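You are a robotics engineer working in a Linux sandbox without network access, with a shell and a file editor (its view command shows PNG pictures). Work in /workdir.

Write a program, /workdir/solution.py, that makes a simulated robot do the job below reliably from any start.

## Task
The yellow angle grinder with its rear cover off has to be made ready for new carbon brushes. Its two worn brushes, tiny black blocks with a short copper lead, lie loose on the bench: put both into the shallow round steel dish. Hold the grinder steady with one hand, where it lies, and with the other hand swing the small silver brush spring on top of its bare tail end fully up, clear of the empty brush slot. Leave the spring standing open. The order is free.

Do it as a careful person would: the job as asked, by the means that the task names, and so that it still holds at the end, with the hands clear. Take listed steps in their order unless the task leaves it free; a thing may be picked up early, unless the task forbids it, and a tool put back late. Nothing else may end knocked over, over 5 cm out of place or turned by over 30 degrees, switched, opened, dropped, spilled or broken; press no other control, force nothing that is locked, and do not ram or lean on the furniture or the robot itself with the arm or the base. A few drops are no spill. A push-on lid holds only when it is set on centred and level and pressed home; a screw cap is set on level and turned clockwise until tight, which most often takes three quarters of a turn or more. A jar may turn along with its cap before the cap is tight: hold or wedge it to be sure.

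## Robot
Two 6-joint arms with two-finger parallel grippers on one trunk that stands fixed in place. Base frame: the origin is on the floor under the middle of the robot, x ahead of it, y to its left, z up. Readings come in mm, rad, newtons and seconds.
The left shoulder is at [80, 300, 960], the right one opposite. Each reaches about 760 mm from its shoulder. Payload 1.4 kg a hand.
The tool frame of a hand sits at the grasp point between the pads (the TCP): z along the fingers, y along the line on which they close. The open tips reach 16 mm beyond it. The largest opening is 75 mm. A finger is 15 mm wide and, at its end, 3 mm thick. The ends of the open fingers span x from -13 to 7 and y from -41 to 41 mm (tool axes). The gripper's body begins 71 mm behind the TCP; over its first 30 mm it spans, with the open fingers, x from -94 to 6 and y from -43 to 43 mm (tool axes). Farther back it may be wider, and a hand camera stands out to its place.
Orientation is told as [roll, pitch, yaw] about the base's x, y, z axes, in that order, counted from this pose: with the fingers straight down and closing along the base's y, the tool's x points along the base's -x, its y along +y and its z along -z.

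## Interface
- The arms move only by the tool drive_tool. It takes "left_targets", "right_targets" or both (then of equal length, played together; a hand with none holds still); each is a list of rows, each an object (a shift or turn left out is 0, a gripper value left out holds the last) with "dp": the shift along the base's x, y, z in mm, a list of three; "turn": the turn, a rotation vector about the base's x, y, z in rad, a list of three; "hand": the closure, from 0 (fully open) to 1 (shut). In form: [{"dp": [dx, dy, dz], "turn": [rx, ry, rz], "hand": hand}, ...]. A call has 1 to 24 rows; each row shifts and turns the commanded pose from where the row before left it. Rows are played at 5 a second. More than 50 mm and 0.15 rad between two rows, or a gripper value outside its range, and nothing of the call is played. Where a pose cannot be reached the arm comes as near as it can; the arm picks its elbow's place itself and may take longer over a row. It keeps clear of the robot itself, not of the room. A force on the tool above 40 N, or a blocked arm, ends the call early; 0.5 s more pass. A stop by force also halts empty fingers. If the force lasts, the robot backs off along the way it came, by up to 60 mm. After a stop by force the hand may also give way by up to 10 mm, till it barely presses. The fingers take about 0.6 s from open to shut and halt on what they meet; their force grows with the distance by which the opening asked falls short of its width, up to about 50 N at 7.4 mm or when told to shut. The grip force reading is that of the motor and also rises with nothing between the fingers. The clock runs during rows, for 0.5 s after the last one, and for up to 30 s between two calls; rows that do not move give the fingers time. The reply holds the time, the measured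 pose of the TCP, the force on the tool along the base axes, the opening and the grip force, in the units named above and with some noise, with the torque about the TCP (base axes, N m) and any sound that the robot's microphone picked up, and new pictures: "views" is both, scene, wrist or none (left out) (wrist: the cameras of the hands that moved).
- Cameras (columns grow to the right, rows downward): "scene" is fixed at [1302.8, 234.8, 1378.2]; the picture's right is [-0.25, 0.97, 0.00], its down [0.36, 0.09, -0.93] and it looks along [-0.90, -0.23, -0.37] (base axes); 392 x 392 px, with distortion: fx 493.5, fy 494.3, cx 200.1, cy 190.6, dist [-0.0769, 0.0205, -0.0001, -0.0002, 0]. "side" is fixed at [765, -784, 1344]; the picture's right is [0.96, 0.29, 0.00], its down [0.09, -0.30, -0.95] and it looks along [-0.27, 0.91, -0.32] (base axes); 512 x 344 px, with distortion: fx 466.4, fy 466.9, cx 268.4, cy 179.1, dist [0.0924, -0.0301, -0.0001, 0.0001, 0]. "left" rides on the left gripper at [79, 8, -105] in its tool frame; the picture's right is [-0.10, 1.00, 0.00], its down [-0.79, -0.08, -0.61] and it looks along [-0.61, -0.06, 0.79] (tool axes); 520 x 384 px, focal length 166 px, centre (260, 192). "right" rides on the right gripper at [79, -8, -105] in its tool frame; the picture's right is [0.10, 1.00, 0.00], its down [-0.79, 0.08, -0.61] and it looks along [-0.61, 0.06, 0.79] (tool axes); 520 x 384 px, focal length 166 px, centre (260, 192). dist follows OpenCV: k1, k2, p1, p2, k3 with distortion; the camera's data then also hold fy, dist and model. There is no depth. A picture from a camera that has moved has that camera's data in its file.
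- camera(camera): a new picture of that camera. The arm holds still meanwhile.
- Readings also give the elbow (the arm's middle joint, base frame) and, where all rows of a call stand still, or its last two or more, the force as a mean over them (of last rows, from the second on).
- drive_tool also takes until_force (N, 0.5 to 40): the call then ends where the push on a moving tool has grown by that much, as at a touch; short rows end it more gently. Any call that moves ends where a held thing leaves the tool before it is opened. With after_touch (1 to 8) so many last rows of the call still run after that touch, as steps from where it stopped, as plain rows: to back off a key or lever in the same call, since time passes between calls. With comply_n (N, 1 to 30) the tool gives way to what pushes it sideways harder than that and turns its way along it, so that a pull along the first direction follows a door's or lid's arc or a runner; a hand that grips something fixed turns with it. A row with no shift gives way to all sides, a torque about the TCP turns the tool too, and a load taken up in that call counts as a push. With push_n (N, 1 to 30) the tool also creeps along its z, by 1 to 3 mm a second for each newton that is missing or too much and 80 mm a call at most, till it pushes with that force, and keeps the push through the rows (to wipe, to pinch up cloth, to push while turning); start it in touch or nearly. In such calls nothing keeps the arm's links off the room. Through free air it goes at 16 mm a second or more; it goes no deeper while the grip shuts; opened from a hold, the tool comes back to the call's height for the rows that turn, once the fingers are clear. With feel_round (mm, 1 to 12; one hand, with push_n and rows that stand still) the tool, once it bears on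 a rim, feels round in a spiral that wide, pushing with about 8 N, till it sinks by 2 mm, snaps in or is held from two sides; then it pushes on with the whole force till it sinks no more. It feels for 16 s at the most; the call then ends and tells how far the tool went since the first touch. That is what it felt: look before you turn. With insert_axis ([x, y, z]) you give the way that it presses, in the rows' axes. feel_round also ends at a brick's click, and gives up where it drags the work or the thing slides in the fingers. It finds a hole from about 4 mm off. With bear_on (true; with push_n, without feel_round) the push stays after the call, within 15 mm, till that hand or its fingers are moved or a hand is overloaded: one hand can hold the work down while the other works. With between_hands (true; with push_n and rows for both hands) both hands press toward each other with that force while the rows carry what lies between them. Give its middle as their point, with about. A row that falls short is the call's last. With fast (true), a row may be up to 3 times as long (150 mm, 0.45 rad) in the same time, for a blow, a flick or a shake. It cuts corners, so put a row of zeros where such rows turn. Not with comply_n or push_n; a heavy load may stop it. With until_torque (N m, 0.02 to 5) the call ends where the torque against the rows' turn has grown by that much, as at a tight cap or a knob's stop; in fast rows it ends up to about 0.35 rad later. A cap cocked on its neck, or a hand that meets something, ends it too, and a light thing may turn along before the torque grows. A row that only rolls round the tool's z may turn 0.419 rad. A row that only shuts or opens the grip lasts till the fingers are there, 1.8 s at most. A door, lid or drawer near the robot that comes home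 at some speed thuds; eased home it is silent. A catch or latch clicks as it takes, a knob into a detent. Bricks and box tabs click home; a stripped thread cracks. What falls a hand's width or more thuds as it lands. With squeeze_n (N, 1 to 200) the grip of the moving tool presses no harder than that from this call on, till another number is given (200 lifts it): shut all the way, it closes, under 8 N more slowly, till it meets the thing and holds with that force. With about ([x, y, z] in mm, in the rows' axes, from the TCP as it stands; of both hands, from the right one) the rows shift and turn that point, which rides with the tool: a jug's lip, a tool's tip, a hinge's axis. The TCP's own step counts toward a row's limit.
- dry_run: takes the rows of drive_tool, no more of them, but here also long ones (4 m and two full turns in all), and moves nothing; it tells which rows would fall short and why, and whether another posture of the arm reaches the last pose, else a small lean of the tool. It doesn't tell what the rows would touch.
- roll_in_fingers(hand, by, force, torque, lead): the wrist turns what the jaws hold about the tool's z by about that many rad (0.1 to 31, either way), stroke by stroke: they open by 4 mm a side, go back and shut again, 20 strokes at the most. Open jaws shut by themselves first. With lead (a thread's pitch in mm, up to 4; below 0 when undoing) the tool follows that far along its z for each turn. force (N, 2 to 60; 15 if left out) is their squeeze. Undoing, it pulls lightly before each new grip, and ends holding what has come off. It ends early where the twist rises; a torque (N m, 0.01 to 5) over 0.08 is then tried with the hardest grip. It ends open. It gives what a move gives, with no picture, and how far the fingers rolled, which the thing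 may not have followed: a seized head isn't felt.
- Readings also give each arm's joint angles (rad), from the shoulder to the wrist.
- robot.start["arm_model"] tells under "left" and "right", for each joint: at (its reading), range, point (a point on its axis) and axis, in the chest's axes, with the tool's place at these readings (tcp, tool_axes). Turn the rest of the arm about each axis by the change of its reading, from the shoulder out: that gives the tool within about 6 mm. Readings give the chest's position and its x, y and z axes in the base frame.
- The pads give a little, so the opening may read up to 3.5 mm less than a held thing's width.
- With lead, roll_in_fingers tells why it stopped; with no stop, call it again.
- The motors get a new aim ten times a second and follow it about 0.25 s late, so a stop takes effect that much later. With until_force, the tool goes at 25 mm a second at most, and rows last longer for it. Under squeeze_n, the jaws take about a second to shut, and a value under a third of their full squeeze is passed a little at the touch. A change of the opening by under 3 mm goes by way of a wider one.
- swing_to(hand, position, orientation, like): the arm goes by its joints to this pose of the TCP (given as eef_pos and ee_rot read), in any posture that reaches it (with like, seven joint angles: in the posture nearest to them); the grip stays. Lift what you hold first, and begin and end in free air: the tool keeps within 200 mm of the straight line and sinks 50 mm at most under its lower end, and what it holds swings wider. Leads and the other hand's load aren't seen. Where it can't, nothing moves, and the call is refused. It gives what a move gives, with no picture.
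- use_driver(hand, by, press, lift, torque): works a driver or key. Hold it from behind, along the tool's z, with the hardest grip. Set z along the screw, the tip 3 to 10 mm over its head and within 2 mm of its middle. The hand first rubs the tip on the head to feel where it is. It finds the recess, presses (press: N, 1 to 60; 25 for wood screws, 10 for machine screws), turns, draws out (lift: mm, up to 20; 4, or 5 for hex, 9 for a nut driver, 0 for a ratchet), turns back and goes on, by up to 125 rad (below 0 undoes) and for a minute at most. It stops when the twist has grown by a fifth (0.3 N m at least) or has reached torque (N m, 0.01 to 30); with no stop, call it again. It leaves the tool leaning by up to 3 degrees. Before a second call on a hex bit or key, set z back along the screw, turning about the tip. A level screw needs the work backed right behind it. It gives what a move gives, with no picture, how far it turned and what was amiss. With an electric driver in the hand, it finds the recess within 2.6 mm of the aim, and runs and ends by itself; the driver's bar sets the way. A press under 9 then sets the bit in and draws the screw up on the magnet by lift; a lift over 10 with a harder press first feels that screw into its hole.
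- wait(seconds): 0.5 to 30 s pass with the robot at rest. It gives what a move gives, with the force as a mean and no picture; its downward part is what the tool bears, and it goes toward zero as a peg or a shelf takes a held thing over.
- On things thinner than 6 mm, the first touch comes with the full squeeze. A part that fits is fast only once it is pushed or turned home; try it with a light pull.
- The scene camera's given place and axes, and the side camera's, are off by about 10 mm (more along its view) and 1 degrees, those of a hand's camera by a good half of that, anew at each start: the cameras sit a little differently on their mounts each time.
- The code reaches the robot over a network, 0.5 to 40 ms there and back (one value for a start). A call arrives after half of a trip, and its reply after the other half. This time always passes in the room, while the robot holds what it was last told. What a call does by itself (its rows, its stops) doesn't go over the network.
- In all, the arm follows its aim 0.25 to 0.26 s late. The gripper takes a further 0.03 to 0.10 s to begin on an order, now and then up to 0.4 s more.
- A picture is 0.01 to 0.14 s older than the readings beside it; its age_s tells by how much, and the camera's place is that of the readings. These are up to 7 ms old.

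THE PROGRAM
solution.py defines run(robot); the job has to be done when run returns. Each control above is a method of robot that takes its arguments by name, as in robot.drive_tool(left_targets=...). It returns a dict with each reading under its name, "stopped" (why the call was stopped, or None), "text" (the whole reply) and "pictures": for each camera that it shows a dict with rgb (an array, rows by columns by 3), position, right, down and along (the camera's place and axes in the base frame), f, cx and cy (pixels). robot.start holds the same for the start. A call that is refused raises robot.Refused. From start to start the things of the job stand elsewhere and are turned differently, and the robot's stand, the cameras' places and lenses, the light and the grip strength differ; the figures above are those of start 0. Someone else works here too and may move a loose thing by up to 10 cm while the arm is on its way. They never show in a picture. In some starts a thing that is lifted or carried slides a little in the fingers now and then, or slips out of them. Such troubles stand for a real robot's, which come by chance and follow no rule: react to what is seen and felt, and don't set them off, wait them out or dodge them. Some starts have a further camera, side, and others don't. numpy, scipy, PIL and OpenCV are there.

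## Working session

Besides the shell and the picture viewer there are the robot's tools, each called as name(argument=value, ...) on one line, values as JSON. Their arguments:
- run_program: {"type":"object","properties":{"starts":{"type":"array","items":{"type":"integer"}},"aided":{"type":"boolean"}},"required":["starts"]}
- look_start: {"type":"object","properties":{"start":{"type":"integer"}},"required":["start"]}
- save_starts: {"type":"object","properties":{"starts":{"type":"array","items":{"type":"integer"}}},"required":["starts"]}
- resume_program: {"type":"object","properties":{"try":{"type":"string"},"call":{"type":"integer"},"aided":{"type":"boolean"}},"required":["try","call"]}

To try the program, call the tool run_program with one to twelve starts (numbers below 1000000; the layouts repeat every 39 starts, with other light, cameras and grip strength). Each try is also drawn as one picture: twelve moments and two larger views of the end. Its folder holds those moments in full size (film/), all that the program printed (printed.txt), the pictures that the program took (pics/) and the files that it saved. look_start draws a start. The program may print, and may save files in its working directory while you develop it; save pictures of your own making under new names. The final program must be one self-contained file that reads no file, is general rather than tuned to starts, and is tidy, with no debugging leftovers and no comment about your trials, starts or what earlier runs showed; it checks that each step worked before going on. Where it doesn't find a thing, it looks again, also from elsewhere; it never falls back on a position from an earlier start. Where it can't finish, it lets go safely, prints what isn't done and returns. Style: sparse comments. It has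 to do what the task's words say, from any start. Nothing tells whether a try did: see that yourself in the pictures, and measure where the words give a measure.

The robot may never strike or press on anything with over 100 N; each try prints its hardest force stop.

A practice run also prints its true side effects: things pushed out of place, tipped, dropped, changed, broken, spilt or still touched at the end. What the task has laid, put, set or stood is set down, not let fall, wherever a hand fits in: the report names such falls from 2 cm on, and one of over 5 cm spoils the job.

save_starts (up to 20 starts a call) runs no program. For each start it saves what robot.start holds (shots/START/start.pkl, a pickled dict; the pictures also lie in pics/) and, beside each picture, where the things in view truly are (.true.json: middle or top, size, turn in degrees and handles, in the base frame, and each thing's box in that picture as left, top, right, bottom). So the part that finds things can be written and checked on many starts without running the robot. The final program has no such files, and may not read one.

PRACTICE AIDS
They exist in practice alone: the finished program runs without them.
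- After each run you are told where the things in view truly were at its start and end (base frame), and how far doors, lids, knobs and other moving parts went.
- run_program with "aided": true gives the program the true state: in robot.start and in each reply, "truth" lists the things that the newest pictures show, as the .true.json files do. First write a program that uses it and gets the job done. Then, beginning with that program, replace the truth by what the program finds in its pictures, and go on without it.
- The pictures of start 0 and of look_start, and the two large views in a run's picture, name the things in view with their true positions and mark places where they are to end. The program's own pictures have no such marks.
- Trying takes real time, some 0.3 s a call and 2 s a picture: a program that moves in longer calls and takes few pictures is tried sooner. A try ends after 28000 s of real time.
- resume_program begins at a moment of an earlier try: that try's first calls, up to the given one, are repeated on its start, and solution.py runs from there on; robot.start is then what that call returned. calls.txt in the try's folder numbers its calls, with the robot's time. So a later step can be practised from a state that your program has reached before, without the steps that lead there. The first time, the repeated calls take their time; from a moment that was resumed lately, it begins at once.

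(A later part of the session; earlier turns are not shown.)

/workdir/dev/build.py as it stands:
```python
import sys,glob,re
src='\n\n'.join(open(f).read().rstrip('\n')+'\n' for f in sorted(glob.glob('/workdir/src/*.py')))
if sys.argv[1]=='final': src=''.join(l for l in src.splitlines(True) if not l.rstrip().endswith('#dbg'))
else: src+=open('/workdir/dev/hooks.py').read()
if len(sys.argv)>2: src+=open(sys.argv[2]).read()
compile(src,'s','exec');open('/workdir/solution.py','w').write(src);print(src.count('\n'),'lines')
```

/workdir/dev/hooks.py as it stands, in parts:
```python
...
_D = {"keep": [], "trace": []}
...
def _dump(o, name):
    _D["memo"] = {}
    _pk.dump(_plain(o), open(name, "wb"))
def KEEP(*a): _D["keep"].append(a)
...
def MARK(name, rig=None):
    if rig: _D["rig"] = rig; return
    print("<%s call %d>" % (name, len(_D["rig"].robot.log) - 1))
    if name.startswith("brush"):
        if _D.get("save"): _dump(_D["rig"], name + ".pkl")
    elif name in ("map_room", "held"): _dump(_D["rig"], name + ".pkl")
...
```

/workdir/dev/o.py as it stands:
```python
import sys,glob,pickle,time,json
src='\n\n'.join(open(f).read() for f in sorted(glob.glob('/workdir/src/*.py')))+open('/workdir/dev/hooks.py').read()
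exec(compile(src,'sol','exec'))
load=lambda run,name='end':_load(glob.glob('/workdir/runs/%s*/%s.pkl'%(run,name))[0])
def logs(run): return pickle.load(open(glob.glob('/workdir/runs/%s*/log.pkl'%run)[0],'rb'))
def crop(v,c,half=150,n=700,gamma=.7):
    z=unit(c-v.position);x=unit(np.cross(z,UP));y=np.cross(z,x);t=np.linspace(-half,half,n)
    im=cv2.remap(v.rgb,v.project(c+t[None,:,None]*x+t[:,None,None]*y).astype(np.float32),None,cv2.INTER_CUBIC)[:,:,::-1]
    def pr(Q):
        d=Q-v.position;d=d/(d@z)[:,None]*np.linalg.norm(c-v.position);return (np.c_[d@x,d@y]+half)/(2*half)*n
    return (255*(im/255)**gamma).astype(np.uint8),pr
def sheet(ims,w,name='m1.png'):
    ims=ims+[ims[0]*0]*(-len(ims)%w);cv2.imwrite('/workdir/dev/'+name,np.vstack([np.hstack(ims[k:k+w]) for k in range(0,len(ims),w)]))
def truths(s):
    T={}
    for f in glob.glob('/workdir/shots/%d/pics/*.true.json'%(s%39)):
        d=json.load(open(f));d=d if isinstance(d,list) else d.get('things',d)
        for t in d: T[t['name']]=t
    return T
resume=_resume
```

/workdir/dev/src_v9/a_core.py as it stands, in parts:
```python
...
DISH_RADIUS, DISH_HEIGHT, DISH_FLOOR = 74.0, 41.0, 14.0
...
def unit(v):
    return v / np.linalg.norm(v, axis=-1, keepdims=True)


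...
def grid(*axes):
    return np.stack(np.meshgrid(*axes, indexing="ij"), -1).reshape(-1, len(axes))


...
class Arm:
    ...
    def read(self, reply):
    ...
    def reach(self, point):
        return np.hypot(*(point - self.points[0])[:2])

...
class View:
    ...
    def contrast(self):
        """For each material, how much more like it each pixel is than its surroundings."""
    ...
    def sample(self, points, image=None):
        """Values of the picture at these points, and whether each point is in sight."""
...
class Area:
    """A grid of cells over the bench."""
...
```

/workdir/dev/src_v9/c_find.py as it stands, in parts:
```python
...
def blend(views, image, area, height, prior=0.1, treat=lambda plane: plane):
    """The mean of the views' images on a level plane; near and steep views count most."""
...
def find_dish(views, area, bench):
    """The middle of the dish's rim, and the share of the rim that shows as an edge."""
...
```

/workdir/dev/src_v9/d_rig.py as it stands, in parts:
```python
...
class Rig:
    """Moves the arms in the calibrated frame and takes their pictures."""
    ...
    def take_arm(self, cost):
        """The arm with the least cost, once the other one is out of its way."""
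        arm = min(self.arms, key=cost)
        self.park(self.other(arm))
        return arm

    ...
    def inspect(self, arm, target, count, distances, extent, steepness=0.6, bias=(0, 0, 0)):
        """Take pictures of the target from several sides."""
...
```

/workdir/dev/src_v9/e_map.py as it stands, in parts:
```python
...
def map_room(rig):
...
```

View /workdir/dev/m1.png

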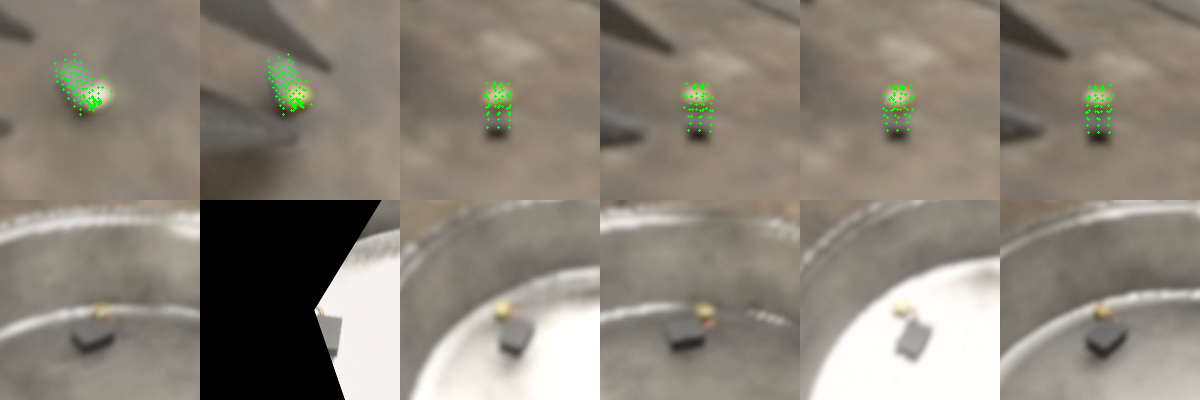

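```bash
cd /workdir; cat > dev/u5.py <<'E'
import re,glob,numpy as np
T=[];F=[]
for f in sorted(glob.glob('/workdir/runs/0[6-9]*/dbg.txt')):
    t=open(f).read()
    if '<map_room' not in t: continue
    n=0
    for l in t.splitlines():
        if 'down [' in l: n+=1;continue
        if l.startswith('dish') and n:
            m=re.findall(r'(\d\.\d\d) (\[[^\]]*\])',l)
            if not m: continue
            s=[float(a) for a,b in m]
            if len(s)!=2 or n>2: print(f[14:27],n,l[:200]);continue
            T.append((s[0],f[14:27]));(F if n==1 else T).append((s[1],f[14:27],m[0][1],m[1][1]))
print(len(T));print(*sorted(T)[:12],sep='\n');print(len(F));print(*sorted(F)[::-1][:14],sep='\n')
E
python dev/u5.py
```

```text
071_start350/ 2 dish [-2.  2.  0.] 0.76 0.21 [ 28.   7. -26.] 0.15 [ 24. -22. -26.] dish [-2.  2.  0.] 0.84 0.39 [ 28.   6. -26.] 0.34 [ 24. -23. -26.] <stow_brushes call 192>
095_start411/ 1 dish [0. 4. 2.] 0.92 0.14 [ -8.  52. -24.] dish [ 2.  0. -2.] 0.66 0.20 [ -5.  54. -28.] 0.03 [-48. -42. -26.] 
201
(0.02, '064_start283/')
(0.07, '064_start283/', '[ 11. -24. -26.]', '[ 18. -29. -26.]')
(0.21, '086_start364/', '[ -2. -38. -26.]', '[-31.  18. -26.]')
(0.23, '095_start560/', '[ -6.  48. -23.]', '[ -9. -13. -26.]')
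(0.24, '075_start351/', '[ -7. -36. -26.]', '[ 21.  -5. -26.]')
(0.27, '095_start599/')
(0.29, '066_start318/')
(0.29, '075_start349/', '[  2.   1. -19.]', '[  5. -37. -28.]')
(0.3, '067_start327/')
(0.3, '067_start328/', '[  9. -46. -26.]', '[ 24.  -2. -26.]')
(0.3, '076_start356/')
(0.31, '085_start482/', '[-32.  40. -26.]', '[ -3.  38. -26.]')
73
(0.22, '077_start365/', '[ -7. -13. -26.]', '[ -6.  -5. -26.]')
(0.2, '085_start521/', '[ -3. -27. -26.]', '[  3. -21. -26.]')
(0.17, '086_start368/', '[ 23.  -3. -26.]', '[ 17.   2. -26.]')
(0.16, '086_start364/', '[-30.  17. -26.]', '[-23.  15. -24.]')
(0.15, '072_start326/', '[  0.  -9. -26.]', '[ -3.  -2. -24.]')
(0.13, '075_start353/', '[ 22.  -2. -26.]', '[ 17.   4. -26.]')
(0.12, '072_start335/', '[ 23.  -1. -26.]', '[ 17.   4. -26.]')
(0.11, '095_start599/', '[ 23.  -2. -26.]', '[ 20.   6. -26.]')
(0.11, '076_start358/', '[  3.   0. -16.]', '[  7.  11. -28.]')
(0.1, '066_start317/', '[ 18.   4. -26.]', '[  3.  11. -26.]')
(0.09, '086_start367/', '[ 16. -13. -26.]', '[ 23. -14. -23.]')
(0.09, '073_start340/', '[ 15.   9. -24.]', '[  8.  11. -26.]')
(0.08, '086_start519/', '[  1.   3. -17.]', '[ -1.  10. -26.]')
(0.08, '085_start372/', '[-33. -11. -26.]', '[-26. -13. -25.]')
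```

```bash
cd /workdir; cat > dev/u6.py <<'E'
exec(open('/workdir/dev/o.py').read())
import multiprocessing as mp
cv2.setNumThreads(1)
def scores(views,dish,bench,excl,n=3):
    points = grid(np.arange(-66.0, 67), np.arange(-66.0, 67), np.arange(1, 20, 1.5))
    points = points[np.hypot(*points.T[:2]) < 66] + [*dish[:2], bench + DISH_FLOOR]
    blurs = [1.1 * view.f / np.linalg.norm(view.position - dish) for view in views]
    brass = np.array([np.multiply(*view.sample(points, cv2.GaussianBlur(view.contrast["gold"], (0, 0), blur))) for view, blur in zip(views, blurs)])
    out=[]
    for count in range(n):
        score = (brass.mean(0) + np.sort(brass, 0)[-2]) / 2
        out.append(score.max());best = points[score.argmax()]
        for values, view in zip(brass, views):
            values[np.linalg.norm(np.cross(points - best, unit(best - view.position)), axis=1) < excl] = 0
    return out
def one(run):
    if '<map_room' not in open('/workdir/runs/%s/dbg.txt'%run).read(): return []
    rig,keep,_=load(run);log,calls=logs(run);V=rig.survey.views;n=0;grip=False;rel=[]
    for i,c in enumerate(calls):
        if c is None: continue
        if c[0]=='camera': n+=1;continue
        for side in('left','right'):
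            h=c[1].get(side+'_targets',[{}])[0].get('hand')
            if h is None: continue
            if h<1 and grip and 1.2<log[i-1][side+'_gripper_width']<16 and i-grip>3: rel.append(n)
            grip=i if h==1 else False
    out=[]
    for k,n in enumerate(rel[:2]):
        views=V[n:n+3];d,f=find_dish(views,Area(rig.room.dish-100,rig.room.dish+100,2),rig.room.bench)
        out.append((run,k+1,[scores(views,d,rig.room.bench,e) for e in(7,9,11,13)]))
    return out
if __name__=='__main__':
    np.set_printoptions(precision=2)
    runs=[d.split('/')[3] for d in sorted(glob.glob('/workdir/runs/*/end.pkl'))]
    R=sum(mp.Pool(2,maxtasksperchild=1).map(one,runs,1),[])
    for j in range(4):
        print(np.sort([s[j][k-1] for r,k,s in R])[:8],np.sort([s[j][k] for r,k,s in R])[::-1][:8])
E
export OMP_NUM_THREADS=1 OPENBLAS_NUM_THREADS=1; time python dev/u6.py
```

```text
[0.13 0.2  0.22 0.22 0.23 0.24 0.29 0.3 ] [0.18 0.17 0.15 0.14 0.13 0.13 0.12 0.11]
[0.13 0.2  0.22 0.22 0.23 0.24 0.29 0.3 ] [0.15 0.13 0.12 0.11 0.1  0.09 0.08 0.08]
[0.13 0.2  0.22 0.22 0.23 0.24 0.29 0.3 ] [0.13 0.1  0.08 0.08 0.07 0.06 0.06 0.06]
[0.13 0.19 0.2  0.22 0.22 0.23 0.24 0.29] [0.13 0.1  0.08 0.07 0.07 0.06 0.06 0.06]
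real	0m22.931s
user	0m36.744s
sys	0m7.372s
```

```bash
cd /workdir; cat > dev/u7.py <<'E'
import re,glob,numpy as np
n=0
for f in sorted(glob.glob('/workdir/runs/*/dbg.txt')):
    for l in open(f):
        for m in re.findall(r'\[(\S+) bulk (\S+) copper (\S+) block (\S+)\] gold (\S+)',l):
            b,bulk,c,bl,g=map(float,m);n+=1
            new=b*np.clip(min(bl/.6,c/.08,(min(3*c-.06,.56)-bulk)/.12),0,1)**2
            old=b*np.clip(min(g/.2,bl/.7,c/.08,(min(3*c-.06,.56)-bulk)/.12),0,1)**2
            if new>.12 and old<.22: print(f[14:27],l[:32],m,'%.2f %.2f'%(old,new))
print(n)
E
python dev/u7.py
```

```text
072_start334/ lead 0.22 [670. 294. 919.] False ('0.31', '0.08', '0.23', '0.93', '0.14') 0.15 0.31
077_start404/ lead 1.00 [769. -68. 918.] False ('0.18', '0.04', '0.31', '0.95', '0.04') 0.01 0.18
088_start369/ lead 0.17 [ 618. -173.  926.] Fa ('0.41', '0.32', '0.24', '0.75', '0.09') 0.08 0.41
090_start364/ lead 1.00 [649.  -8. 916.] False ('0.19', '0.02', '0.20', '0.98', '0.39') 0.19 0.19
095_start411/ lead 1.00 [785. -69. 916.] False ('0.41', '0.00', '0.12', '0.77', '0.14') 0.20 0.41
095_start599/ lead 0.24 [789. -49. 932.] False ('0.40', '0.03', '0.12', '1.00', '-0.05') 0.00 0.40
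353
```

```bash
cd /workdir; cut -c1-260 runs/072_start334/dbg.txt | head -20; ls runs/072_start334 runs/072_start334/pics | head -20; python - <<'E'
exec(open('/workdir/dev/o.py').read())
for k,t in truths(334).items(): print(k,np.round(t.get('centre',[0])),np.round(t.get('size',[0])))
E
```

```text
map 916.7563600949403 [658.   52.  957.8] 0.6771079006490716 [532.9  66.6 971.6   0. ] 0.5394971390319868
<map_room call 60>

lead 0.50 [ 645. -134.  929.] False right 3 dish  0.25 [0.66 bulk 0.00 copper 0.26 block 1.00] gold 0.53 close 0.66 [ 0.1 -0.8 -0.5] u [274.   0.   0.]
pinch cost 0.01 lean 0.85 tilt -0.26 open 16 bend 0.85 gap 15.8 [ 0.  -0.3 -2.7] others 0
sight [0.1 0.1 0.3] 1.43 [ 0.7 -0.1  0.1] 1.46 [ 0.3  0.5 -0.6] [-0.2  0.6 -0. ] shut 4.2 lifted 4.2
release cost 0.05 lean 1.07 tilt -0.43 bend 0.78 gap 11.1 [ 7.7  1.5 30. ]
dish [ 0. -2.  2.] 0.51 down [-0.5  0.5  0.4] 4.2
dish [6. 4. 2.] 0.84 0.45 [ 11.   3. -18.] 0.04 [-57. -33. -28.] 
lead 0.28 [692. 315. 928.] False left 3 dish  0.13 [0.66 bulk 0.89 copper 0.05 block 0.97] gold 0.53 close 0.00 [ 4.   5.9 -0.6] u [269.   0.   0.]

lead 0.23 [679. 335. 926.] False left 3 dish  0.14 [0.52 bulk 0.52 copper 0.06 block 1.00] gold 0.50 close 0.00 [ 19.7 -15.6  -1.7] u [309.   0.  90.]

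lead 0.22 [670. 294. 919.] False left 3 dish  0.12 [0.31 bulk 0.08 copper 0.23 block 0.93] gold 0.14 close 0.15 [ 5.4  4.5 -2.2] w [ 50.   0. -90.]

lead 0.18 [ 720. -100.  917.] True right 4 dish [ 2. -2. -4.] 0.43 
lead 0.23 [ 673. -170.  929.] False right 3 dish  0.11 [0.41 bulk 0.00 copper 0.24 block 1.00] gold 0.30 close 0.41 [ 0.4 -0.5 -1.2] w [27.  0.  0.]
pinch cost 0.02 lean 0.86 tilt -0.25 open 15 bend 0.84 gap 16.1 [ 1.9 -1.2 -1. ] others 826
sight [-0.8  0.4 -0. ] 1.32 [-1.4  0.6 -0.1] 1.19 [-0.6  1.   0.4] [-1.   0.6  0.2] shut 4.3 lifted 4.3
release cost 0.26 lean 0.98 tilt -0.16 bend 0.81 gap 8.0 [-15.9 -15.6  30. ]
runs/072_start334:
calls.txt
dbg.txt
film.png
log.pkl
map_room.pkl
printed.txt
solution.py
worn carbon brush [ 669. -174.  927.] [14.  6. 15.]
steel parts dish [665.  54. 941.] [150. 146.  42.]
used carbon brush [ 650. -126.  927.] [14.  6. 16.]
angle grinder [531. 132. 959.] [ 76.  66. 279.]
guard clamp lever [509. 271. 955.] [0]
solder spool [509. 392. 938.] [56. 62. 36.]
rear cover [ 530. -291.  950.] [ 72.  65. 117.]
worn grinding disc [530. 248. 938.] [115. 115.   3.]
disc guard [540. 219. 940.] [0]
spindle lock button [ 520.  207. 1002.] [0]
cover screw [ 519. -458.  923.] [ 7.  7. 16.]
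cross-head screwdriver [ 519. -113.  928.] [207.  27.  24.]
tape lock slider [599. 384. 937.] [0]
grinder switch [565. 121. 963.] [0]
grinder cord [ 629. -381.  929.] [0]
tape measure [635. 381. 937.] [68. 66. 34.]ls: cannot access 'runs/072_start334/pics': No such file or directory
```

```bash
cd /workdir; python - <<'E'
exec(open('/workdir/dev/o.py').read())
A={}
for s in range(39):
    T=truths(s)
    if 'angle grinder' not in T: continue
    g=np.array(T['angle grinder']['centre'])
    for k,t in T.items():
        if 'centre' in t: A.setdefault(k,[]).append(np.r_[np.array(t['centre'])-g*[1,1,0],(list(t.get('size',[]))+[0,0,0])[:3]])
    print(s,g[:2].round(),np.round(T['worn carbon brush']['centre'][:2]) if 'worn carbon brush' in T else '',np.round(T['steel parts dish']['centre'][:2]),end=' | ' if s%3<2 else '\n')
for k,v in A.items(): print(k,len(v),np.median(v,0).round(),np.std(v,0)[:2].round())
E
cat dev/x_scatter.py | head -50
```

```text
0 [531. 132.] [ 617. -169.] [701.   9.] | 1 [531. 132.] [660. -75.] [665.  30.] | 2 [531. 132.] [628. -69.] [677.  51.]
3 [431. 132.] [ 578. -139.] [573.  33.] | 4 [531. 132.] [ 611. -174.] [665.  30.] | 5 [531. 132.] [ 603. -135.] [672.  -3.]
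6 [531.  82.] [ 657. -236.] [674.  -2.] | 7 [531.  82.] [ 597. -132.] [676. -21.] | 8 [531. 132.] [ 641. -166.] [673.  35.]
9 [531.  32.] [ 651. -185.] [665. -70.] | 10 [381. 182.] [546. -50.] [534.  73.] | 11 [531. 132.] [665. -93.] [665.  30.]
12 [381. 182.] [ 530. -139.] [541.  90.] | 13 [581. 182.] [709. -41.] [715.  80.] | 14 [581. 182.] [787. -50.] [720.  68.]
15 [531. 132.] [ 709. -107.] [681.  33.] | 16 [531. 132.] [ 633. -162.] [678.  50.] | 17 [531. 132.] [ 609. -133.] [665.  30.]
18 [531. 132.] [ 606. -124.] [678.  31.] | 19 [531. 132.] [ 602. -179.] [670. -12.] | 20 [531. 132.] [ 642. -184.] [674.  49.]
21 [581. 132.] [790. -69.] [715.  30.] | 22 [531. 132.] [ 669. -174.] [665.  54.] | 23 [531. 132.] [ 623. -163.] [686.  34.]
24 [531. 132.] [ 605. -171.] [668. -11.] | 25 [531. 132.] [ 668. -164.] [670.  61.] | 26 [531.  32.] [ 649. -204.] [665. -70.]
27 [531. 132.] [ 637. -198.] [673.  46.] | 28 [531.  82.] [ 695. -132.] [665. -20.] | 29 [531. 132.] [727. -88.] [683.  46.]
30 [531.  32.] [ 676. -173.] [665. -70.] | 31 [531. 132.] [ 598. -202.] [677.  32.] | 32 [531.  82.] [ 683. -195.] [665. -20.]
33 [531. 132.] [ 687. -147.] [665.  30.] | 34 [531.  32.] [ 723. -206.] [669. -60.] | 35 [531. 132.] [ 609. -118.] [678.  42.]
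36 [531.  82.] [ 648. -143.] [685. -11.] | 37 [531. 132.] [ 632. -208.] [692.  45.] | 38 [531. 132.] [736. -42.] [675.  55.]
worn carbon brush 39 [ 120. -265.  927.   14.    6.   15.] [42. 45.]
steel parts dish 39 [ 142. -101.  941.  150.  146.   42.] [ 9. 16.]
used carbon brush 39 [ 119. -258.  927.   14.    6.   16.] [0. 0.]
angle grinder 39 [  0.   0. 959.  76.  66. 279.] [0. 0.]
guard clamp lever 23 [-22. 139. 955.   0.   0.   0.] [0. 0.]
solder spool 39 [-22. 260. 938.  56.  62.  36.] [0. 0.]
rear cover 39 [  -1. -423.  950.   72.   65.  117.] [0. 0.]
worn grinding disc 39 [ -1. 116. 938. 115. 115.   3.] [0. 0.]
disc guard 39 [  9.  87. 940.   0.   0.   0.] [0. 0.]
spindle lock button 39 [ -11.   75. 1002.    0.    0.    0.] [0. 0.]
cover screw 30 [ -12. -590.  923.    7.    7.   16.] [0. 0.]
cross-head screwdriver 36 [ -12. -245.  928.  207.   27.   24.] [0. 0.]
grinder switch 31 [ 34. -11. 963.   0.   0.   0.] [0. 0.]
grinder cord 31 [  98. -513.  929.    0.    0.    0.] [0. 0.]
tape measure 35 [104. 249. 937.  68.  66.  34.] [0. 0.]
side handle 25 [-67. 478. 941.  42.  42. 118.] [0. 0.]
tape lock slider 14 [ 68. 252. 937.   0.   0.   0.] [0. 0.]
soldering gun 18 [ 56. 475. 936. 238. 154.  46.] [0. 0.]
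tape hook 11 [ 72. 266. 937.   0.   0.   0.] [0. 0.]
blue lead 5 [159. 134. 921.  74.  15.   3.] [0. 0.]
spare switch 3 [164. 208. 927.  54.  18.  14.] [0. 0.]
grinder spindle 6 [ -1. 115. 940.   0.   0.   0.] [0. 0.]
steel rod 2 [ 122. -639.  923.    6.    5.  210.] [0. 0.]
flange nut 2 [ -1. 116. 933.  42.  42.   6.] [0. 0.]
soldering gun trigger 1 [ 37. 427. 938.   0.   0.   0.] [0. 0.]

XMIN = 125
class _Done(Exception): pass
def _run(robot):
    global carry_to_dish
    import json
    RUN, call, seed, cycles = json.load(open("/workdir/dev/scatter.json"))
    rig = _resume(RUN, call, robot, "map_room"); rng = np.random.default_rng(seed); real = carry_to_dish
    def truth(name):
        for r in robot.log[::-1]:
            t = r.get("truth") or []
            for x in (t.get("things", []) if isinstance(t, dict) else t):
                if x["name"] == name: return x
    def scatter(rig, arm, taken):
        room = rig.room; here = arm.locate(PINCH_POINT)
        u = truth("used carbon brush")
        if not _D.get("first") and u and np.hypot(*(np.array(u["centre"]) - _D["pinch"][0])[:2]) < 22:
            _D["first"] = True; return real(rig, arm, taken)
        target0, R0 = _D["pinch"]
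        for _ in range(300):
            p = np.r_[room.grinder[:2] + [-3, 67] + rng.uniform([55, -350], [215, -165]), target0[2] + 2]
            if np.hypot(*(p[:2] - room.grinder[:2] - [-3, 67] - [135, -250])) > 115 or room.gaps(np.r_[p[:2], room.bench + 7][None])[0] < 3 or np.hypot(*(p - room.dish)[:2]) < 90: continue
            R = Rotation.from_euler("Z", rng.uniform(-np.pi, np.pi, (400, 1))).as_matrix() @ R0
            R = Rotation.from_rotvec(rng.normal(0, 0.06, (400, 3))).as_matrix() @ R
            c = rig.strain(arm, p - R @ PINCH_POINT, R, 22, 8, 10)
            if c.min() < 2.2 and room.gaps(np.r_[p[:2], room.bench + 7][None])[0] > 3 and p[0] - room.grinder[0] > XMIN: break
        R = R[np.nonzero(c < 2.2)[0][0]]
        rig.travel(arm, arm.raised(arm.inverse(p - R @ PINCH_POINT, R)[0], 0.1)); set_down(rig, arm, p, R)
        _D['placed'] = p; print('placed', p); rig.look(arm)
        raise _Done
    global pick_brush
    plain = pick_brush
    def pick(*a):
        _D["pinch"] = plain(*a); _D["n"] += 1; return _D["pinch"]
    pick_brush, carry_to_dish = pick, scatter
    import sys
    init = Search.__init__
    def init2(self, rig):
        if _D.get("hint") is None: return init(self, rig)
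        spots_ = Search.add_spots; Search.add_spots = lambda *a: None
        init(self, rig); Search.add_spots = spots_; self.follow(_D["hint"], False)
    Search.__init__ = init2
    for k in range(cycles + 1):
        _D["n"] = 0; t = truth("worn carbon brush"); n0 = len(robot.log); p0 = len(sys.stdout.getvalue())
        try: stow_brushes(rig); res = "?"
        except _Done: res = "ok"
        except Failure as e: res = "FAIL %s" % e
        txt = sys.stdout.getvalue()[p0:]
        print("\nCYCLE", k, "call", n0, t and (t["centre"], t["yaw"], t["tilt"]), res, "pinches", _D["n"], "drags", txt.count("dragged"), "leads", txt.count("\nlead"), "stops", txt.count("[call"),
              "cost", " ".join(__import__("re").findall(r"pinch cost (\S+)", txt)))
```

```bash
cd /workdir; cat > dev/u8.py <<'E'
exec(open('/workdir/dev/o.py').read())
rig,keep,_=load('095_start599');V=rig.survey.views
a=Area((450,-520),(950,520),0.8)
im=np.dstack([blend(V[:75],lambda v:v.rgb[...,c].astype(np.float32),a,rig.room.bench+1,1e-3) for c in(2,1,0)])
cv2.imwrite('/workdir/dev/m1.png',(255*(im[::-1,::-1]/255)**.7).astype(np.uint8))
E
python dev/u8.py
```

```text
(no output)
```

View /workdir/dev/m1.png

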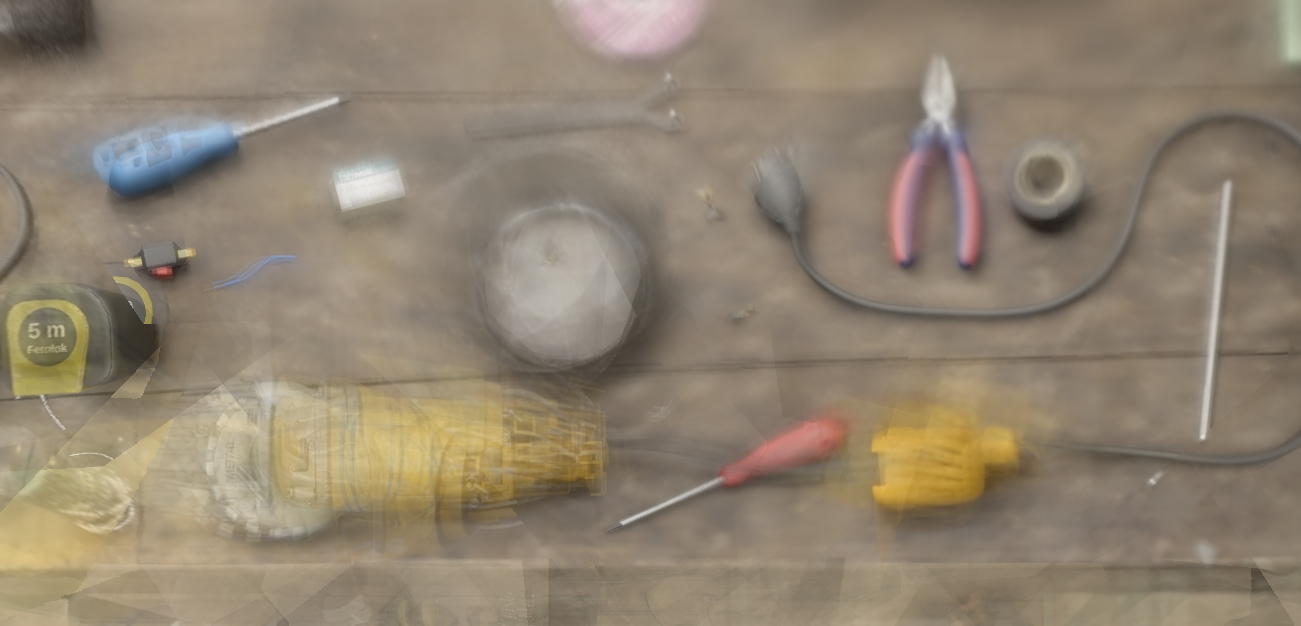

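```bash
cd /workdir; cat > dev/x_neg.py <<'E'

def _run(robot):
    rig = Rig(robot); MARK("start", rig); map_room(rig); room = rig.room
    G = room.grinder[:2] + [-3, 65]
    T = {}
    for r in robot.log:
        t = r.get("truth") or []
        for x in (t.get("things", []) if isinstance(t, dict) else t): T[x["name"]] = x
    spots_ = [("lead", (144, 168)), ("lead", (168, 97)), ("tab", (168, 184)), ("hook", (70, 268)), ("box", (222, 40)), ("screw", (-12, -590)), ("brush", (119, -258)),
              ("brush", np.array(T["worn carbon brush"]["centre"][:2]) - T["angle grinder"]["centre"][:2])]
    for name, p in spots_:
        place = np.r_[G + p, room.bench + 4]
        arm = rig.take_arm(lambda a: max(a.reach(place), a.reach(room.dish) - 45))
        views = rig.inspect(arm, place, 3, (80, 260), 30)
        if name in ("lead", "brush"): views += rig.inspect(arm, place, 3, (80, 260), 30)
        if len(views) > 1:
            _dump([name, place, room.bench, views], "neg%d.pkl" % len(_D["keep"])); KEEP(name)
_finish = lambda rec: None
E
python dev/build.py dev dev/x_neg.py
```

```text
1796 lines
```

run_program(starts=[599,411,334,400,369,364], aided=true)

```text
start 599: the program ran to its end; ended at 337 s after 234 calls; force stops 0; side effects: none; picture: runs/096_start599/film.png
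truly, at the start (base frame, mm): worn carbon brush middle [787.0, -50.0, 927.0], turned 13.0 degrees; steel parts dish middle [720.0, 68.0, 941.0], turned 4.0 degrees; used carbon brush middle [700.0, -76.0, 927.0], turned -90.0 degrees; angle grinder middle [581.0, 182.0, 959.0], turned 0.0 degrees; worn grinding disc middle [580.0, 298.0, 938.0], turned -90.0 degrees; disc guard middle [590.0, 269.0, 940.0], turned to -0.0 degrees (shut -40.0, open 40.0); rear cover middle [580.0, -241.0, 950.0], turned 1.0 degrees; cover screw middle [569.0, -408.0, 923.0], turned -140.0 degrees; spindle lock button middle [570.0, 257.0, 1002.0], slid to -0.0 (shut 0.0, open 4.0); solder spool middle [559.0, 442.0, 938.0], turned -90.0 degrees; grinder switch middle [615.0, 171.0, 963.0], slid to -0.0 (shut 0.0, open 12.0); cross-head screwdriver middle [569.0, -63.0, 928.0], turned -66.0 degrees; grinder cord middle [679.0, -331.0, 929.0]; tape lock slider middle [649.0, 434.0, 937.0], slid to 0.0 (shut 0.0, open 6.0); tape hook middle [653.0, 448.0, 937.0], slid to -0.0 (shut 0.0, open 48.0); tape measure middle [685.0, 431.0, 937.0], turned -87.0 degrees
truly, at the end (base frame, mm): worn carbon brush middle [787.0, -50.0, 927.0], turned 13.0 degrees; steel parts dish middle [720.0, 68.0, 941.0], turned 4.0 degrees; used carbon brush middle [700.0, -76.0, 927.0], turned -90.0 degrees; angle grinder middle [581.0, 182.0, 959.0], turned 0.0 degrees; grinder plug middle [790.0, -109.0, 933.0], turned -70.0 degrees; spindle lock button middle [570.0, 257.0, 1002.0], slid to -0.0 (shut 0.0, open 4.0); cross-head screwdriver middle [569.0, -63.0, 928.0], turned -66.0 degrees; combination pliers handle middle [803.0, -216.0, 929.0], turned to 0.0 degrees (shut 0.0, open 32.0);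 pin spanner middle [869.0, 57.0, 924.0], turned -84.0 degrees; worn grinding disc middle [580.0, 298.0, 938.0], turned -90.0 degrees; disc guard middle [590.0, 269.0, 940.0], turned to -0.0 degrees (shut -40.0, open 40.0); combination pliers middle [818.0, -243.0, 929.0], turned 178.0 degrees; rear cover middle [580.0, -241.0, 950.0], turned 1.0 degrees; solder spool middle [559.0, 442.0, 938.0], turned -90.0 degrees; grinder switch middle [615.0, 171.0, 963.0], slid to -0.0 (shut 0.0, open 12.0); new grinding disc middle [975.0, 10.0, 921.0], turned -50.0 degrees
truly, parts that move: disc guard turns from -40 (shut) to 40 (open) degrees: -0 at the start, -0 to -0 on the way, -0 at the end; spindle lock button slides from 0 (shut) to 4 (open) mm: -0 at the start, -0 to -0 on the way, -0 at the end; grinder switch slides from 0 (shut) to 12 (open) mm: -0 at the start, -0 to -0 on the way, -0 at the end; tape lock slider slides from 0 (shut) to 6 (open) mm: 0 at the start, 0 to 0 on the way, 0 at the end; tape hook slides from 0 (shut) to 48 (open) mm: -0 at the start, -0 to -0 on the way, -0 at the end; guard clamp lever turns from 0 (shut) to 70 (open) degrees: -0 at the start, -0 to -0 on the way, -0 at the end; brush box flap turns from 0 (shut) to 130 (open) degrees: -0 at the start, -0 to -0 on the way, -0 at the end; upper brush spring turns from 0 (shut) to 80 (open) degrees: 0 at the start, 0 to 0 on the way, 0 at the end
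drags 0 leads 0 pinches 0 shut  releases 0 hold  pushes  watch

start 411: the program ran to its end; ended at 342 s after 231 calls; force stops 0; side effects: none; picture: runs/096_start411/film.png
truly, at the start (base frame, mm): worn carbon brush middle [790.0, -69.0, 927.0], turned -113.0 degrees; steel parts dish middle [715.0, 30.0, 941.0], turned -90.0 degrees; used carbon brush middle [700.0, -126.0, 927.0], turned -90.0 degrees; angle grinder middle [581.0, 132.0, 959.0], turned 0.0 degrees; guard clamp lever middle [559.0, 271.0, 955.0], turned to -0.0 degrees (shut 0.0, open 70.0); solder spool middle [559.0, 392.0, 938.0], turned -90.0 degrees; rear cover middle [580.0, -291.0, 950.0], turned 1.0 degrees; worn grinding disc middle [580.0, 248.0, 938.0], turned -90.0 degrees; disc guard middle [590.0, 219.0, 940.0], turned to -0.0 degrees (shut -40.0, open 40.0); spindle lock button middle [570.0, 207.0, 1002.0], slid to -0.0 (shut 0.0, open 4.0); cover screw middle [569.0, -458.0, 923.0], turned -140.0 degrees; cross-head screwdriver middle [569.0, -113.0, 928.0], turned -66.0 degrees; tape hook middle [653.0, 398.0, 937.0], slid to -0.0 (shut 0.0, open 48.0); grinder switch middle [615.0, 121.0, 963.0], slid to -0.0 (shut 0.0, open 12.0); grinder cord middle [679.0, -381.0, 929.0]; tape measure middle [685.0, 381.0, 937.0], turned -87.0 degrees
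truly, at the end (base frame, mm): worn carbon brush middle [790.0, -69.0, 927.0], turned -113.0 degrees; steel parts dish middle [715.0, 30.0, 941.0], turned -90.0 degrees; used carbon brush middle [700.0, -126.0, 927.0], turned -90.0 degrees; angle grinder middle [581.0, 132.0, 959.0], turned 0.0 degrees; grinder plug middle [790.0, -159.0, 933.0], turned -70.0 degrees; combination pliers handle middle [803.0, -266.0, 929.0], turned to 0.0 degrees (shut 0.0, open 32.0); pin spanner middle [869.0, 7.0, 924.0], turned -84.0 degrees; combination pliers middle [818.0, -293.0, 929.0], turned 178.0 degrees; spindle lock button middle [570.0, 207.0, 1002.0], slid to -0.0 (shut 0.0, open 4.0); guard clamp lever middle [559.0, 271.0, 955.0], turned to -0.0 degrees (shut 0.0, open 70.0); cross-head screwdriver middle [569.0, -113.0, 928.0], turned -66.0 degrees; solder spool middle [559.0, 392.0, 938.0], turned -90.0 degrees; new grinding disc middle [975.0, -40.0, 921.0], turned -50.0 degrees; worn grinding disc middle [580.0, 248.0, 938.0], turned -90.0 degrees; disc guard middle [590.0, 219.0, 940.0], turned to -0.0 degrees (shut -40.0, open 40.0); insulating tape middle [800.0, -370.0, 929.0], turned -90.0 degrees
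truly, parts that move: guard clamp lever turns from 0 (shut) to 70 (open) degrees: -0 at the start, -0 to -0 on the way, -0 at the end; disc guard turns from -40 (shut) to 40 (open) degrees: -0 at the start, -0 to -0 on the way, -0 at the end; spindle lock button slides from 0 (shut) to 4 (open) mm: -0 at the start, -0 to -0 on the way, -0 at the end; tape hook slides from 0 (shut) to 48 (open) mm: -0 at the start, -0 to -0 on the way, -0 at the end; grinder switch slides from 0 (shut) to 12 (open) mm: -0 at the start, -0 to -0 on the way, -0 at the end; tape lock slider slides from 0 (shut) to 6 (open) mm: 0 at the start, 0 to 0 on the way, 0 at the end; spare switch rocker turns from -10 (shut) to 10 (open) degrees: -10 at the start, -10 to -10 on the way, -10 at the end; brush box flap turns from 0 (shut) to 130 (open) degrees: -0 at the start, -0 to -0 on the way, -0 at the end
drags 0 leads 0 pinches 0 shut  releases 0 hold  pushes  watch

start 334: the program ran to its end; ended at 338 s after 233 calls; force stops 0; side effects: none; picture: runs/096_start334/film.png
truly, at the start (base frame, mm): worn carbon brush middle [669.0, -174.0, 927.0], turned 31.0 degrees; steel parts dish middle [665.0, 54.0, 941.0], turned -94.0 degrees; used carbon brush middle [650.0, -126.0, 927.0], turned -90.0 degrees; angle grinder middle [531.0, 132.0, 959.0], turned 0.0 degrees; solder spool middle [509.0, 392.0, 938.0], turned -90.0 degrees; rear cover middle [530.0, -291.0, 950.0], turned 1.0 degrees; worn grinding disc middle [530.0, 248.0, 938.0], turned -90.0 degrees; disc guard middle [540.0, 219.0, 940.0], turned to -0.0 degrees (shut -40.0, open 40.0); spindle lock button middle [520.0, 207.0, 1002.0], slid to -0.0 (shut 0.0, open 4.0); cover screw middle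 [519.0, -458.0, 923.0], turned -140.0 degrees; cross-head screwdriver middle [519.0, -113.0, 928.0], turned -66.0 degrees; tape lock slider middle [599.0, 384.0, 937.0], slid to 0.0 (shut 0.0, open 6.0); grinder switch middle [565.0, 121.0, 963.0], slid to -0.0 (shut 0.0, open 12.0); grinder cord middle [629.0, -381.0, 929.0]; tape measure middle [635.0, 381.0, 937.0], turned -87.0 degrees; side handle middle [464.0, 610.0, 941.0], turned 172.0 degrees
truly, at the end (base frame, mm): worn carbon brush middle [669.0, -174.0, 927.0], turned 31.0 degrees; steel parts dish middle [665.0, 54.0, 941.0], turned -94.0 degrees; used carbon brush middle [650.0, -126.0, 927.0], turned -90.0 degrees; angle grinder middle [531.0, 132.0, 959.0], turned 0.0 degrees; grinder plug middle [740.0, -159.0, 933.0], turned -70.0 degrees; spindle lock button middle [520.0, 207.0, 1002.0], slid to -0.0 (shut 0.0, open 4.0); combination pliers handle middle [753.0, -266.0, 929.0], turned to 0.0 degrees (shut 0.0, open 32.0); pin spanner middle [819.0, 7.0, 924.0], turned -84.0 degrees; combination pliers middle [768.0, -293.0, 929.0], turned 178.0 degrees; cross-head screwdriver middle [519.0, -113.0, 928.0], turned -66.0 degrees; worn grinding disc middle [530.0, 248.0, 938.0], turned -90.0 degrees; solder spool middle [509.0, 392.0, 938.0], turned -90.0 degrees; disc guard middle [540.0, 219.0, 940.0], turned to -0.0 degrees (shut -40.0, open 40.0); new grinding disc middle [925.0, -40.0, 921.0], turned -50.0 degrees; rear cover middle [530.0, -291.0, 950.0], turned 1.0 degrees; insulating tape middle [750.0, -370.0, 929.0], turned -90.0 degrees
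truly, parts that move: disc guard turns from -40 (shut) to 40 (open) degrees: -0 at the start, -0 to -0 on the way, -0 at the end; spindle lock button slides from 0 (shut) to 4 (open) mm: -0 at the start, -0 to -0 on the way, -0 at the end; tape lock slider slides from 0 (shut) to 6 (open) mm: 0 at the start, 0 to 0 on the way, 0 at the end; grinder switch slides from 0 (shut) to 12 (open) mm: -0 at the start, -0 to -0 on the way, -0 at the end; guard clamp lever turns from 0 (shut) to 70 (open) degrees: -0 at the start, -0 to -0 on the way, -0 at the end; tape hook slides from 0 (shut) to 48 (open) mm: -0 at the start, -0 to -0 on the way, -0 at the end; brush box flap turns from 0 (shut) to 130 (open) degrees: -0 at the start, -0 to -0 on the way, -0 at the end; spare switch rocker turns from -10 (shut) to 10 (open) degrees: -10 at the start, -10 to -10 on the way, -10 at the end
drags 0 leads 0 pinches 0 shut  releases 0 hold  pushes  watch

start 400: the program ran to its end; ended at 292 s after 228 calls; force stops 0; side effects: none; picture: runs/096_start400/film.png
truly, at the start (base frame, mm): worn carbon brush middle [546.0, -50.0, 927.0], turned -85.0 degrees; steel parts dish middle [534.0, 73.0, 941.0], turned 91.0 degrees; used carbon brush middle [500.0, -76.0, 927.0], turned -90.0 degrees; angle grinder middle [381.0, 182.0, 959.0], turned 0.0 degrees; spindle lock button middle [370.0, 257.0, 1002.0], slid to -0.0 (shut 0.0, open 4.0); guard clamp lever middle [359.0, 321.0, 955.0], turned to -0.0 degrees (shut 0.0, open 70.0); worn grinding disc middle [380.0, 298.0, 938.0], turned -90.0 degrees; disc guard middle [390.0, 269.0, 940.0], turned to -0.0 degrees (shut -40.0, open 40.0); solder spool middle [359.0, 442.0, 938.0], turned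 -90.0 degrees; grinder switch middle [415.0, 171.0, 963.0], slid to -0.0 (shut 0.0, open 12.0); tape measure middle [485.0, 431.0, 937.0], turned -87.0 degrees; blue lead middle [540.0, 316.0, 921.0], turned -76.0 degrees; spare switch middle [545.0, 390.0, 927.0], turned -80.0 degrees; rear cover middle [380.0, -241.0, 950.0], turned 1.0 degrees; steel rod middle [503.0, -457.0, 923.0], turned -96.0 degrees; grinder cord middle [479.0, -331.0, 929.0]
truly, at the end (base frame, mm): worn carbon brush middle [546.0, -50.0, 927.0], turned -85.0 degrees; steel parts dish middle [534.0, 73.0, 941.0], turned 91.0 degrees; used carbon brush middle [500.0, -76.0, 927.0], turned -90.0 degrees; angle grinder middle [381.0, 182.0, 959.0], turned 0.0 degrees; spindle lock button middle [370.0, 257.0, 1002.0], slid to -0.0 (shut 0.0, open 4.0); grinder plug middle [590.0, -109.0, 933.0], turned -70.0 degrees; pin spanner middle [669.0, 57.0, 924.0], turned -84.0 degrees; disc guard middle [390.0, 269.0, 940.0], turned to -0.0 degrees (shut -40.0, open 40.0); worn grinding disc middle [380.0, 298.0, 938.0], turned -90.0 degrees; grinder switch middle [415.0, 171.0, 963.0], slid to -0.0 (shut 0.0, open 12.0); blue lead middle [540.0, 316.0, 921.0], turned -76.0 degrees; tape measure middle [485.0, 431.0, 937.0], turned -87.0 degrees; spare switch middle [545.0, 390.0, 927.0], turned -80.0 degrees; combination pliers handle middle [603.0, -216.0, 929.0], turned to 0.0 degrees (shut 0.0, open 32.0); new grinding disc middle [775.0, 10.0, 921.0], turned -50.0 degrees; brush box flap middle [600.0, 225.0, 936.0], turned to -0.0 degrees (shut 0.0, open 130.0)
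truly, parts that move: spindle lock button slides from 0 (shut) to 4 (open) mm: -0 at the start, -0 to -0 on the way, -0 at the end; guard clamp lever turns from 0 (shut) to 70 (open) degrees: -0 at the start, -0 to -0 on the way, -0 at the end; disc guard turns from -40 (shut) to 40 (open) degrees: -0 at the start, -0 to -0 on the way, -0 at the end; grinder switch slides from 0 (shut) to 12 (open) mm: -0 at the start, -0 to -0 on the way, -0 at the end; brush box flap turns from 0 (shut) to 130 (open) degrees: -0 at the start, -0 to -0 on the way, -0 at the end; upper brush spring turns from 0 (shut) to 80 (open) degrees: 0 at the start, 0 to 0 on the way, 0 at the end; spare switch rocker turns from -10 (shut) to 10 (open) degrees: -10 at the start, -10 to -10 on the way, -10 at the end; combination pliers handle turns from 0 (shut) to 32 (open) degrees: 0 at the start, 0 to 0 on the way, 0 at the end
drags 0 leads 0 pinches 0 shut  releases 0 hold  pushes  watch

start 369: the program ran to its end; ended at 329 s after 234 calls; force stops 0; side effects: none; picture: runs/096_start369/film.png
truly, at the start (base frame, mm): worn carbon brush middle [606.0, -124.0, 927.0], turned -56.0 degrees; steel parts dish middle [678.0, 31.0, 941.0], turned 101.0 degrees; used carbon brush middle [650.0, -126.0, 927.0], turned -90.0 degrees; angle grinder middle [531.0, 132.0, 959.0], turned 0.0 degrees; guard clamp lever middle [509.0, 271.0, 955.0], turned to -0.0 degrees (shut 0.0, open 70.0); solder spool middle [509.0, 392.0, 938.0], turned -90.0 degrees; rear cover middle [530.0, -291.0, 950.0], turned 1.0 degrees; worn grinding disc middle [530.0, 248.0, 938.0], turned -90.0 degrees; disc guard middle [540.0, 219.0, 940.0], turned to -0.0 degrees (shut -40.0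, open 40.0); spindle lock button middle [520.0, 207.0, 1002.0], slid to -0.0 (shut 0.0, open 4.0); cover screw middle [519.0, -458.0, 923.0], turned -140.0 degrees; cross-head screwdriver middle [519.0, -113.0, 928.0], turned -66.0 degrees; tape lock slider middle [599.0, 384.0, 937.0], slid to 0.0 (shut 0.0, open 6.0); tape hook middle [603.0, 398.0, 937.0], slid to -0.0 (shut 0.0, open 48.0); grinder switch middle [565.0, 121.0, 963.0], slid to -0.0 (shut 0.0, open 12.0); grinder cord middle [629.0, -381.0, 929.0]
truly, at the end (base frame, mm): worn carbon brush middle [606.0, -124.0, 927.0], turned -56.0 degrees; steel parts dish middle [678.0, 31.0, 941.0], turned 101.0 degrees; used carbon brush middle [650.0, -126.0, 927.0], turned -90.0 degrees; angle grinder middle [531.0, 132.0, 959.0], turned 0.0 degrees; grinder plug middle [740.0, -159.0, 933.0], turned -70.0 degrees; spindle lock button middle [520.0, 207.0, 1002.0], slid to -0.0 (shut 0.0, open 4.0); guard clamp lever middle [509.0, 271.0, 955.0], turned to -0.0 degrees (shut 0.0, open 70.0); cross-head screwdriver middle [519.0, -113.0, 928.0], turned -66.0 degrees; worn grinding disc middle [530.0, 248.0, 938.0], turned -90.0 degrees; solder spool middle [509.0, 392.0, 938.0], turned -90.0 degrees; combination pliers handle middle [753.0, -266.0, 929.0], turned to 0.0 degrees (shut 0.0, open 32.0); disc guard middle [540.0, 219.0, 940.0], turned to -0.0 degrees (shut -40.0, open 40.0); pin spanner middle [819.0, 7.0, 924.0], turned -84.0 degrees; rear cover middle [530.0, -291.0, 950.0], turned 1.0 degrees; combination pliers middle [768.0, -293.0, 929.0], turned 178.0 degrees; tape hook middle [603.0, 398.0, 937.0], slid to -0.0 (shut 0.0, open 48.0)
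truly, parts that move: guard clamp lever turns from 0 (shut) to 70 (open) degrees: -0 at the start, -0 to -0 on the way, -0 at the end; disc guard turns from -40 (shut) to 40 (open) degrees: -0 at the start, -0 to -0 on the way, -0 at the end; spindle lock button slides from 0 (shut) to 4 (open) mm: -0 at the start, -0 to -0 on the way, -0 at the end; tape lock slider slides from 0 (shut) to 6 (open) mm: 0 at the start, 0 to 0 on the way, 0 at the end; tape hook slides from 0 (shut) to 48 (open) mm: -0 at the start, -0 to -0 on the way, -0 at the end; grinder switch slides from 0 (shut) to 12 (open) mm: -0 at the start, -0 to -0 on the way, -0 at the end; brush box flap turns from 0 (shut) to 130 (open) degrees: -0 at the start, -0 to -0 on the way, -0 at the end; spare switch rocker turns from -10 (shut) to 10 (open) degrees: -10 at the start, -10 to -10 on the way, -10 at the end
drags 0 leads 0 pinches 0 shut  releases 0 hold  pushes  watch

start 364: the program ran to its end; ended at 366 s after 239 calls; force stops 0; side effects: none; picture: runs/096_start364/film.png
truly, at the start (base frame, mm): worn carbon brush middle [709.0, -41.0, 927.0], turned 149.0 degrees; steel parts dish middle [715.0, 80.0, 941.0], turned -90.0 degrees; used carbon brush middle [700.0, -76.0, 927.0], turned -90.0 degrees; angle grinder middle [581.0, 182.0, 959.0], turned 0.0 degrees; worn grinding disc middle [580.0, 298.0, 938.0], turned -90.0 degrees; disc guard middle [590.0, 269.0, 940.0], turned to -0.0 degrees (shut -40.0, open 40.0); rear cover middle [580.0, -241.0, 950.0], turned 1.0 degrees; spindle lock button middle [570.0, 257.0, 1002.0], slid to -0.0 (shut 0.0, open 4.0); solder spool middle [559.0, 442.0, 938.0], turned -90.0 degrees; grinder switch middle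 [615.0, 171.0, 963.0], slid to -0.0 (shut 0.0, open 12.0); cross-head screwdriver middle [569.0, -63.0, 928.0], turned -66.0 degrees; grinder cord middle [679.0, -331.0, 929.0]; tape lock slider middle [649.0, 434.0, 937.0], slid to 0.0 (shut 0.0, open 6.0); tape hook middle [653.0, 448.0, 937.0], slid to -0.0 (shut 0.0, open 48.0); tape measure middle [685.0, 431.0, 937.0], turned -87.0 degrees; blue lead middle [740.0, 316.0, 921.0], turned -76.0 degrees
truly, at the end (base frame, mm): worn carbon brush middle [709.0, -41.0, 927.0], turned 149.0 degrees; steel parts dish middle [715.0, 80.0, 941.0], turned -90.0 degrees; used carbon brush middle [700.0, -76.0, 927.0], turned -90.0 degrees; angle grinder middle [581.0, 182.0, 959.0], turned 0.0 degrees; grinder plug middle [790.0, -109.0, 933.0], turned -70.0 degrees; spindle lock button middle [570.0, 257.0, 1002.0], slid to -0.0 (shut 0.0, open 4.0); cross-head screwdriver middle [569.0, -63.0, 928.0], turned -66.0 degrees; pin spanner middle [869.0, 57.0, 924.0], turned -84.0 degrees; worn grinding disc middle [580.0, 298.0, 938.0], turned -90.0 degrees; grinder switch middle [615.0, 171.0, 963.0], slid to -0.0 (shut 0.0, open 12.0); disc guard middle [590.0, 269.0, 940.0], turned to -0.0 degrees (shut -40.0, open 40.0); combination pliers handle middle [803.0, -216.0, 929.0], turned to 0.0 degrees (shut 0.0, open 32.0); solder spool middle [560.0, 446.0, 938.0], turned -89.0 degrees; rear cover middle [580.0, -241.0, 950.0], turned 1.0 degrees; combination pliers middle [818.0, -243.0, 929.0], turned 178.0 degrees; brush box flap middle [800.0, 225.0, 936.0], turned to -0.0 degrees (shut 0.0, open 130.0)
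truly, parts that move: disc guard turns from -40 (shut) to 40 (open) degrees: -0 at the start, -0 to -0 on the way, -0 at the end; spindle lock button slides from 0 (shut) to 4 (open) mm: -0 at the start, -0 to -0 on the way, -0 at the end; grinder switch slides from 0 (shut) to 12 (open) mm: -0 at the start, -0 to -0 on the way, -0 at the end; tape lock slider slides from 0 (shut) to 6 (open) mm: 0 at the start, 0 to 0 on the way, 0 at the end; tape hook slides from 0 (shut) to 48 (open) mm: -0 at the start, -0 to -0 on the way, -0 at the end; guard clamp lever turns from 0 (shut) to 70 (open) degrees: -0 at the start, -0 to -0 on the way, -0 at the end; brush box flap turns from 0 (shut) to 130 (open) degrees: -0 at the start, -0 to -0 on the way, -0 at the end; upper brush spring turns from 0 (shut) to 80 (open) degrees: 0 at the start, 0 to 0 on the way, 0 at the end
drags 0 leads 0 pinches 0 shut  releases 0 hold  pushes  watch
```

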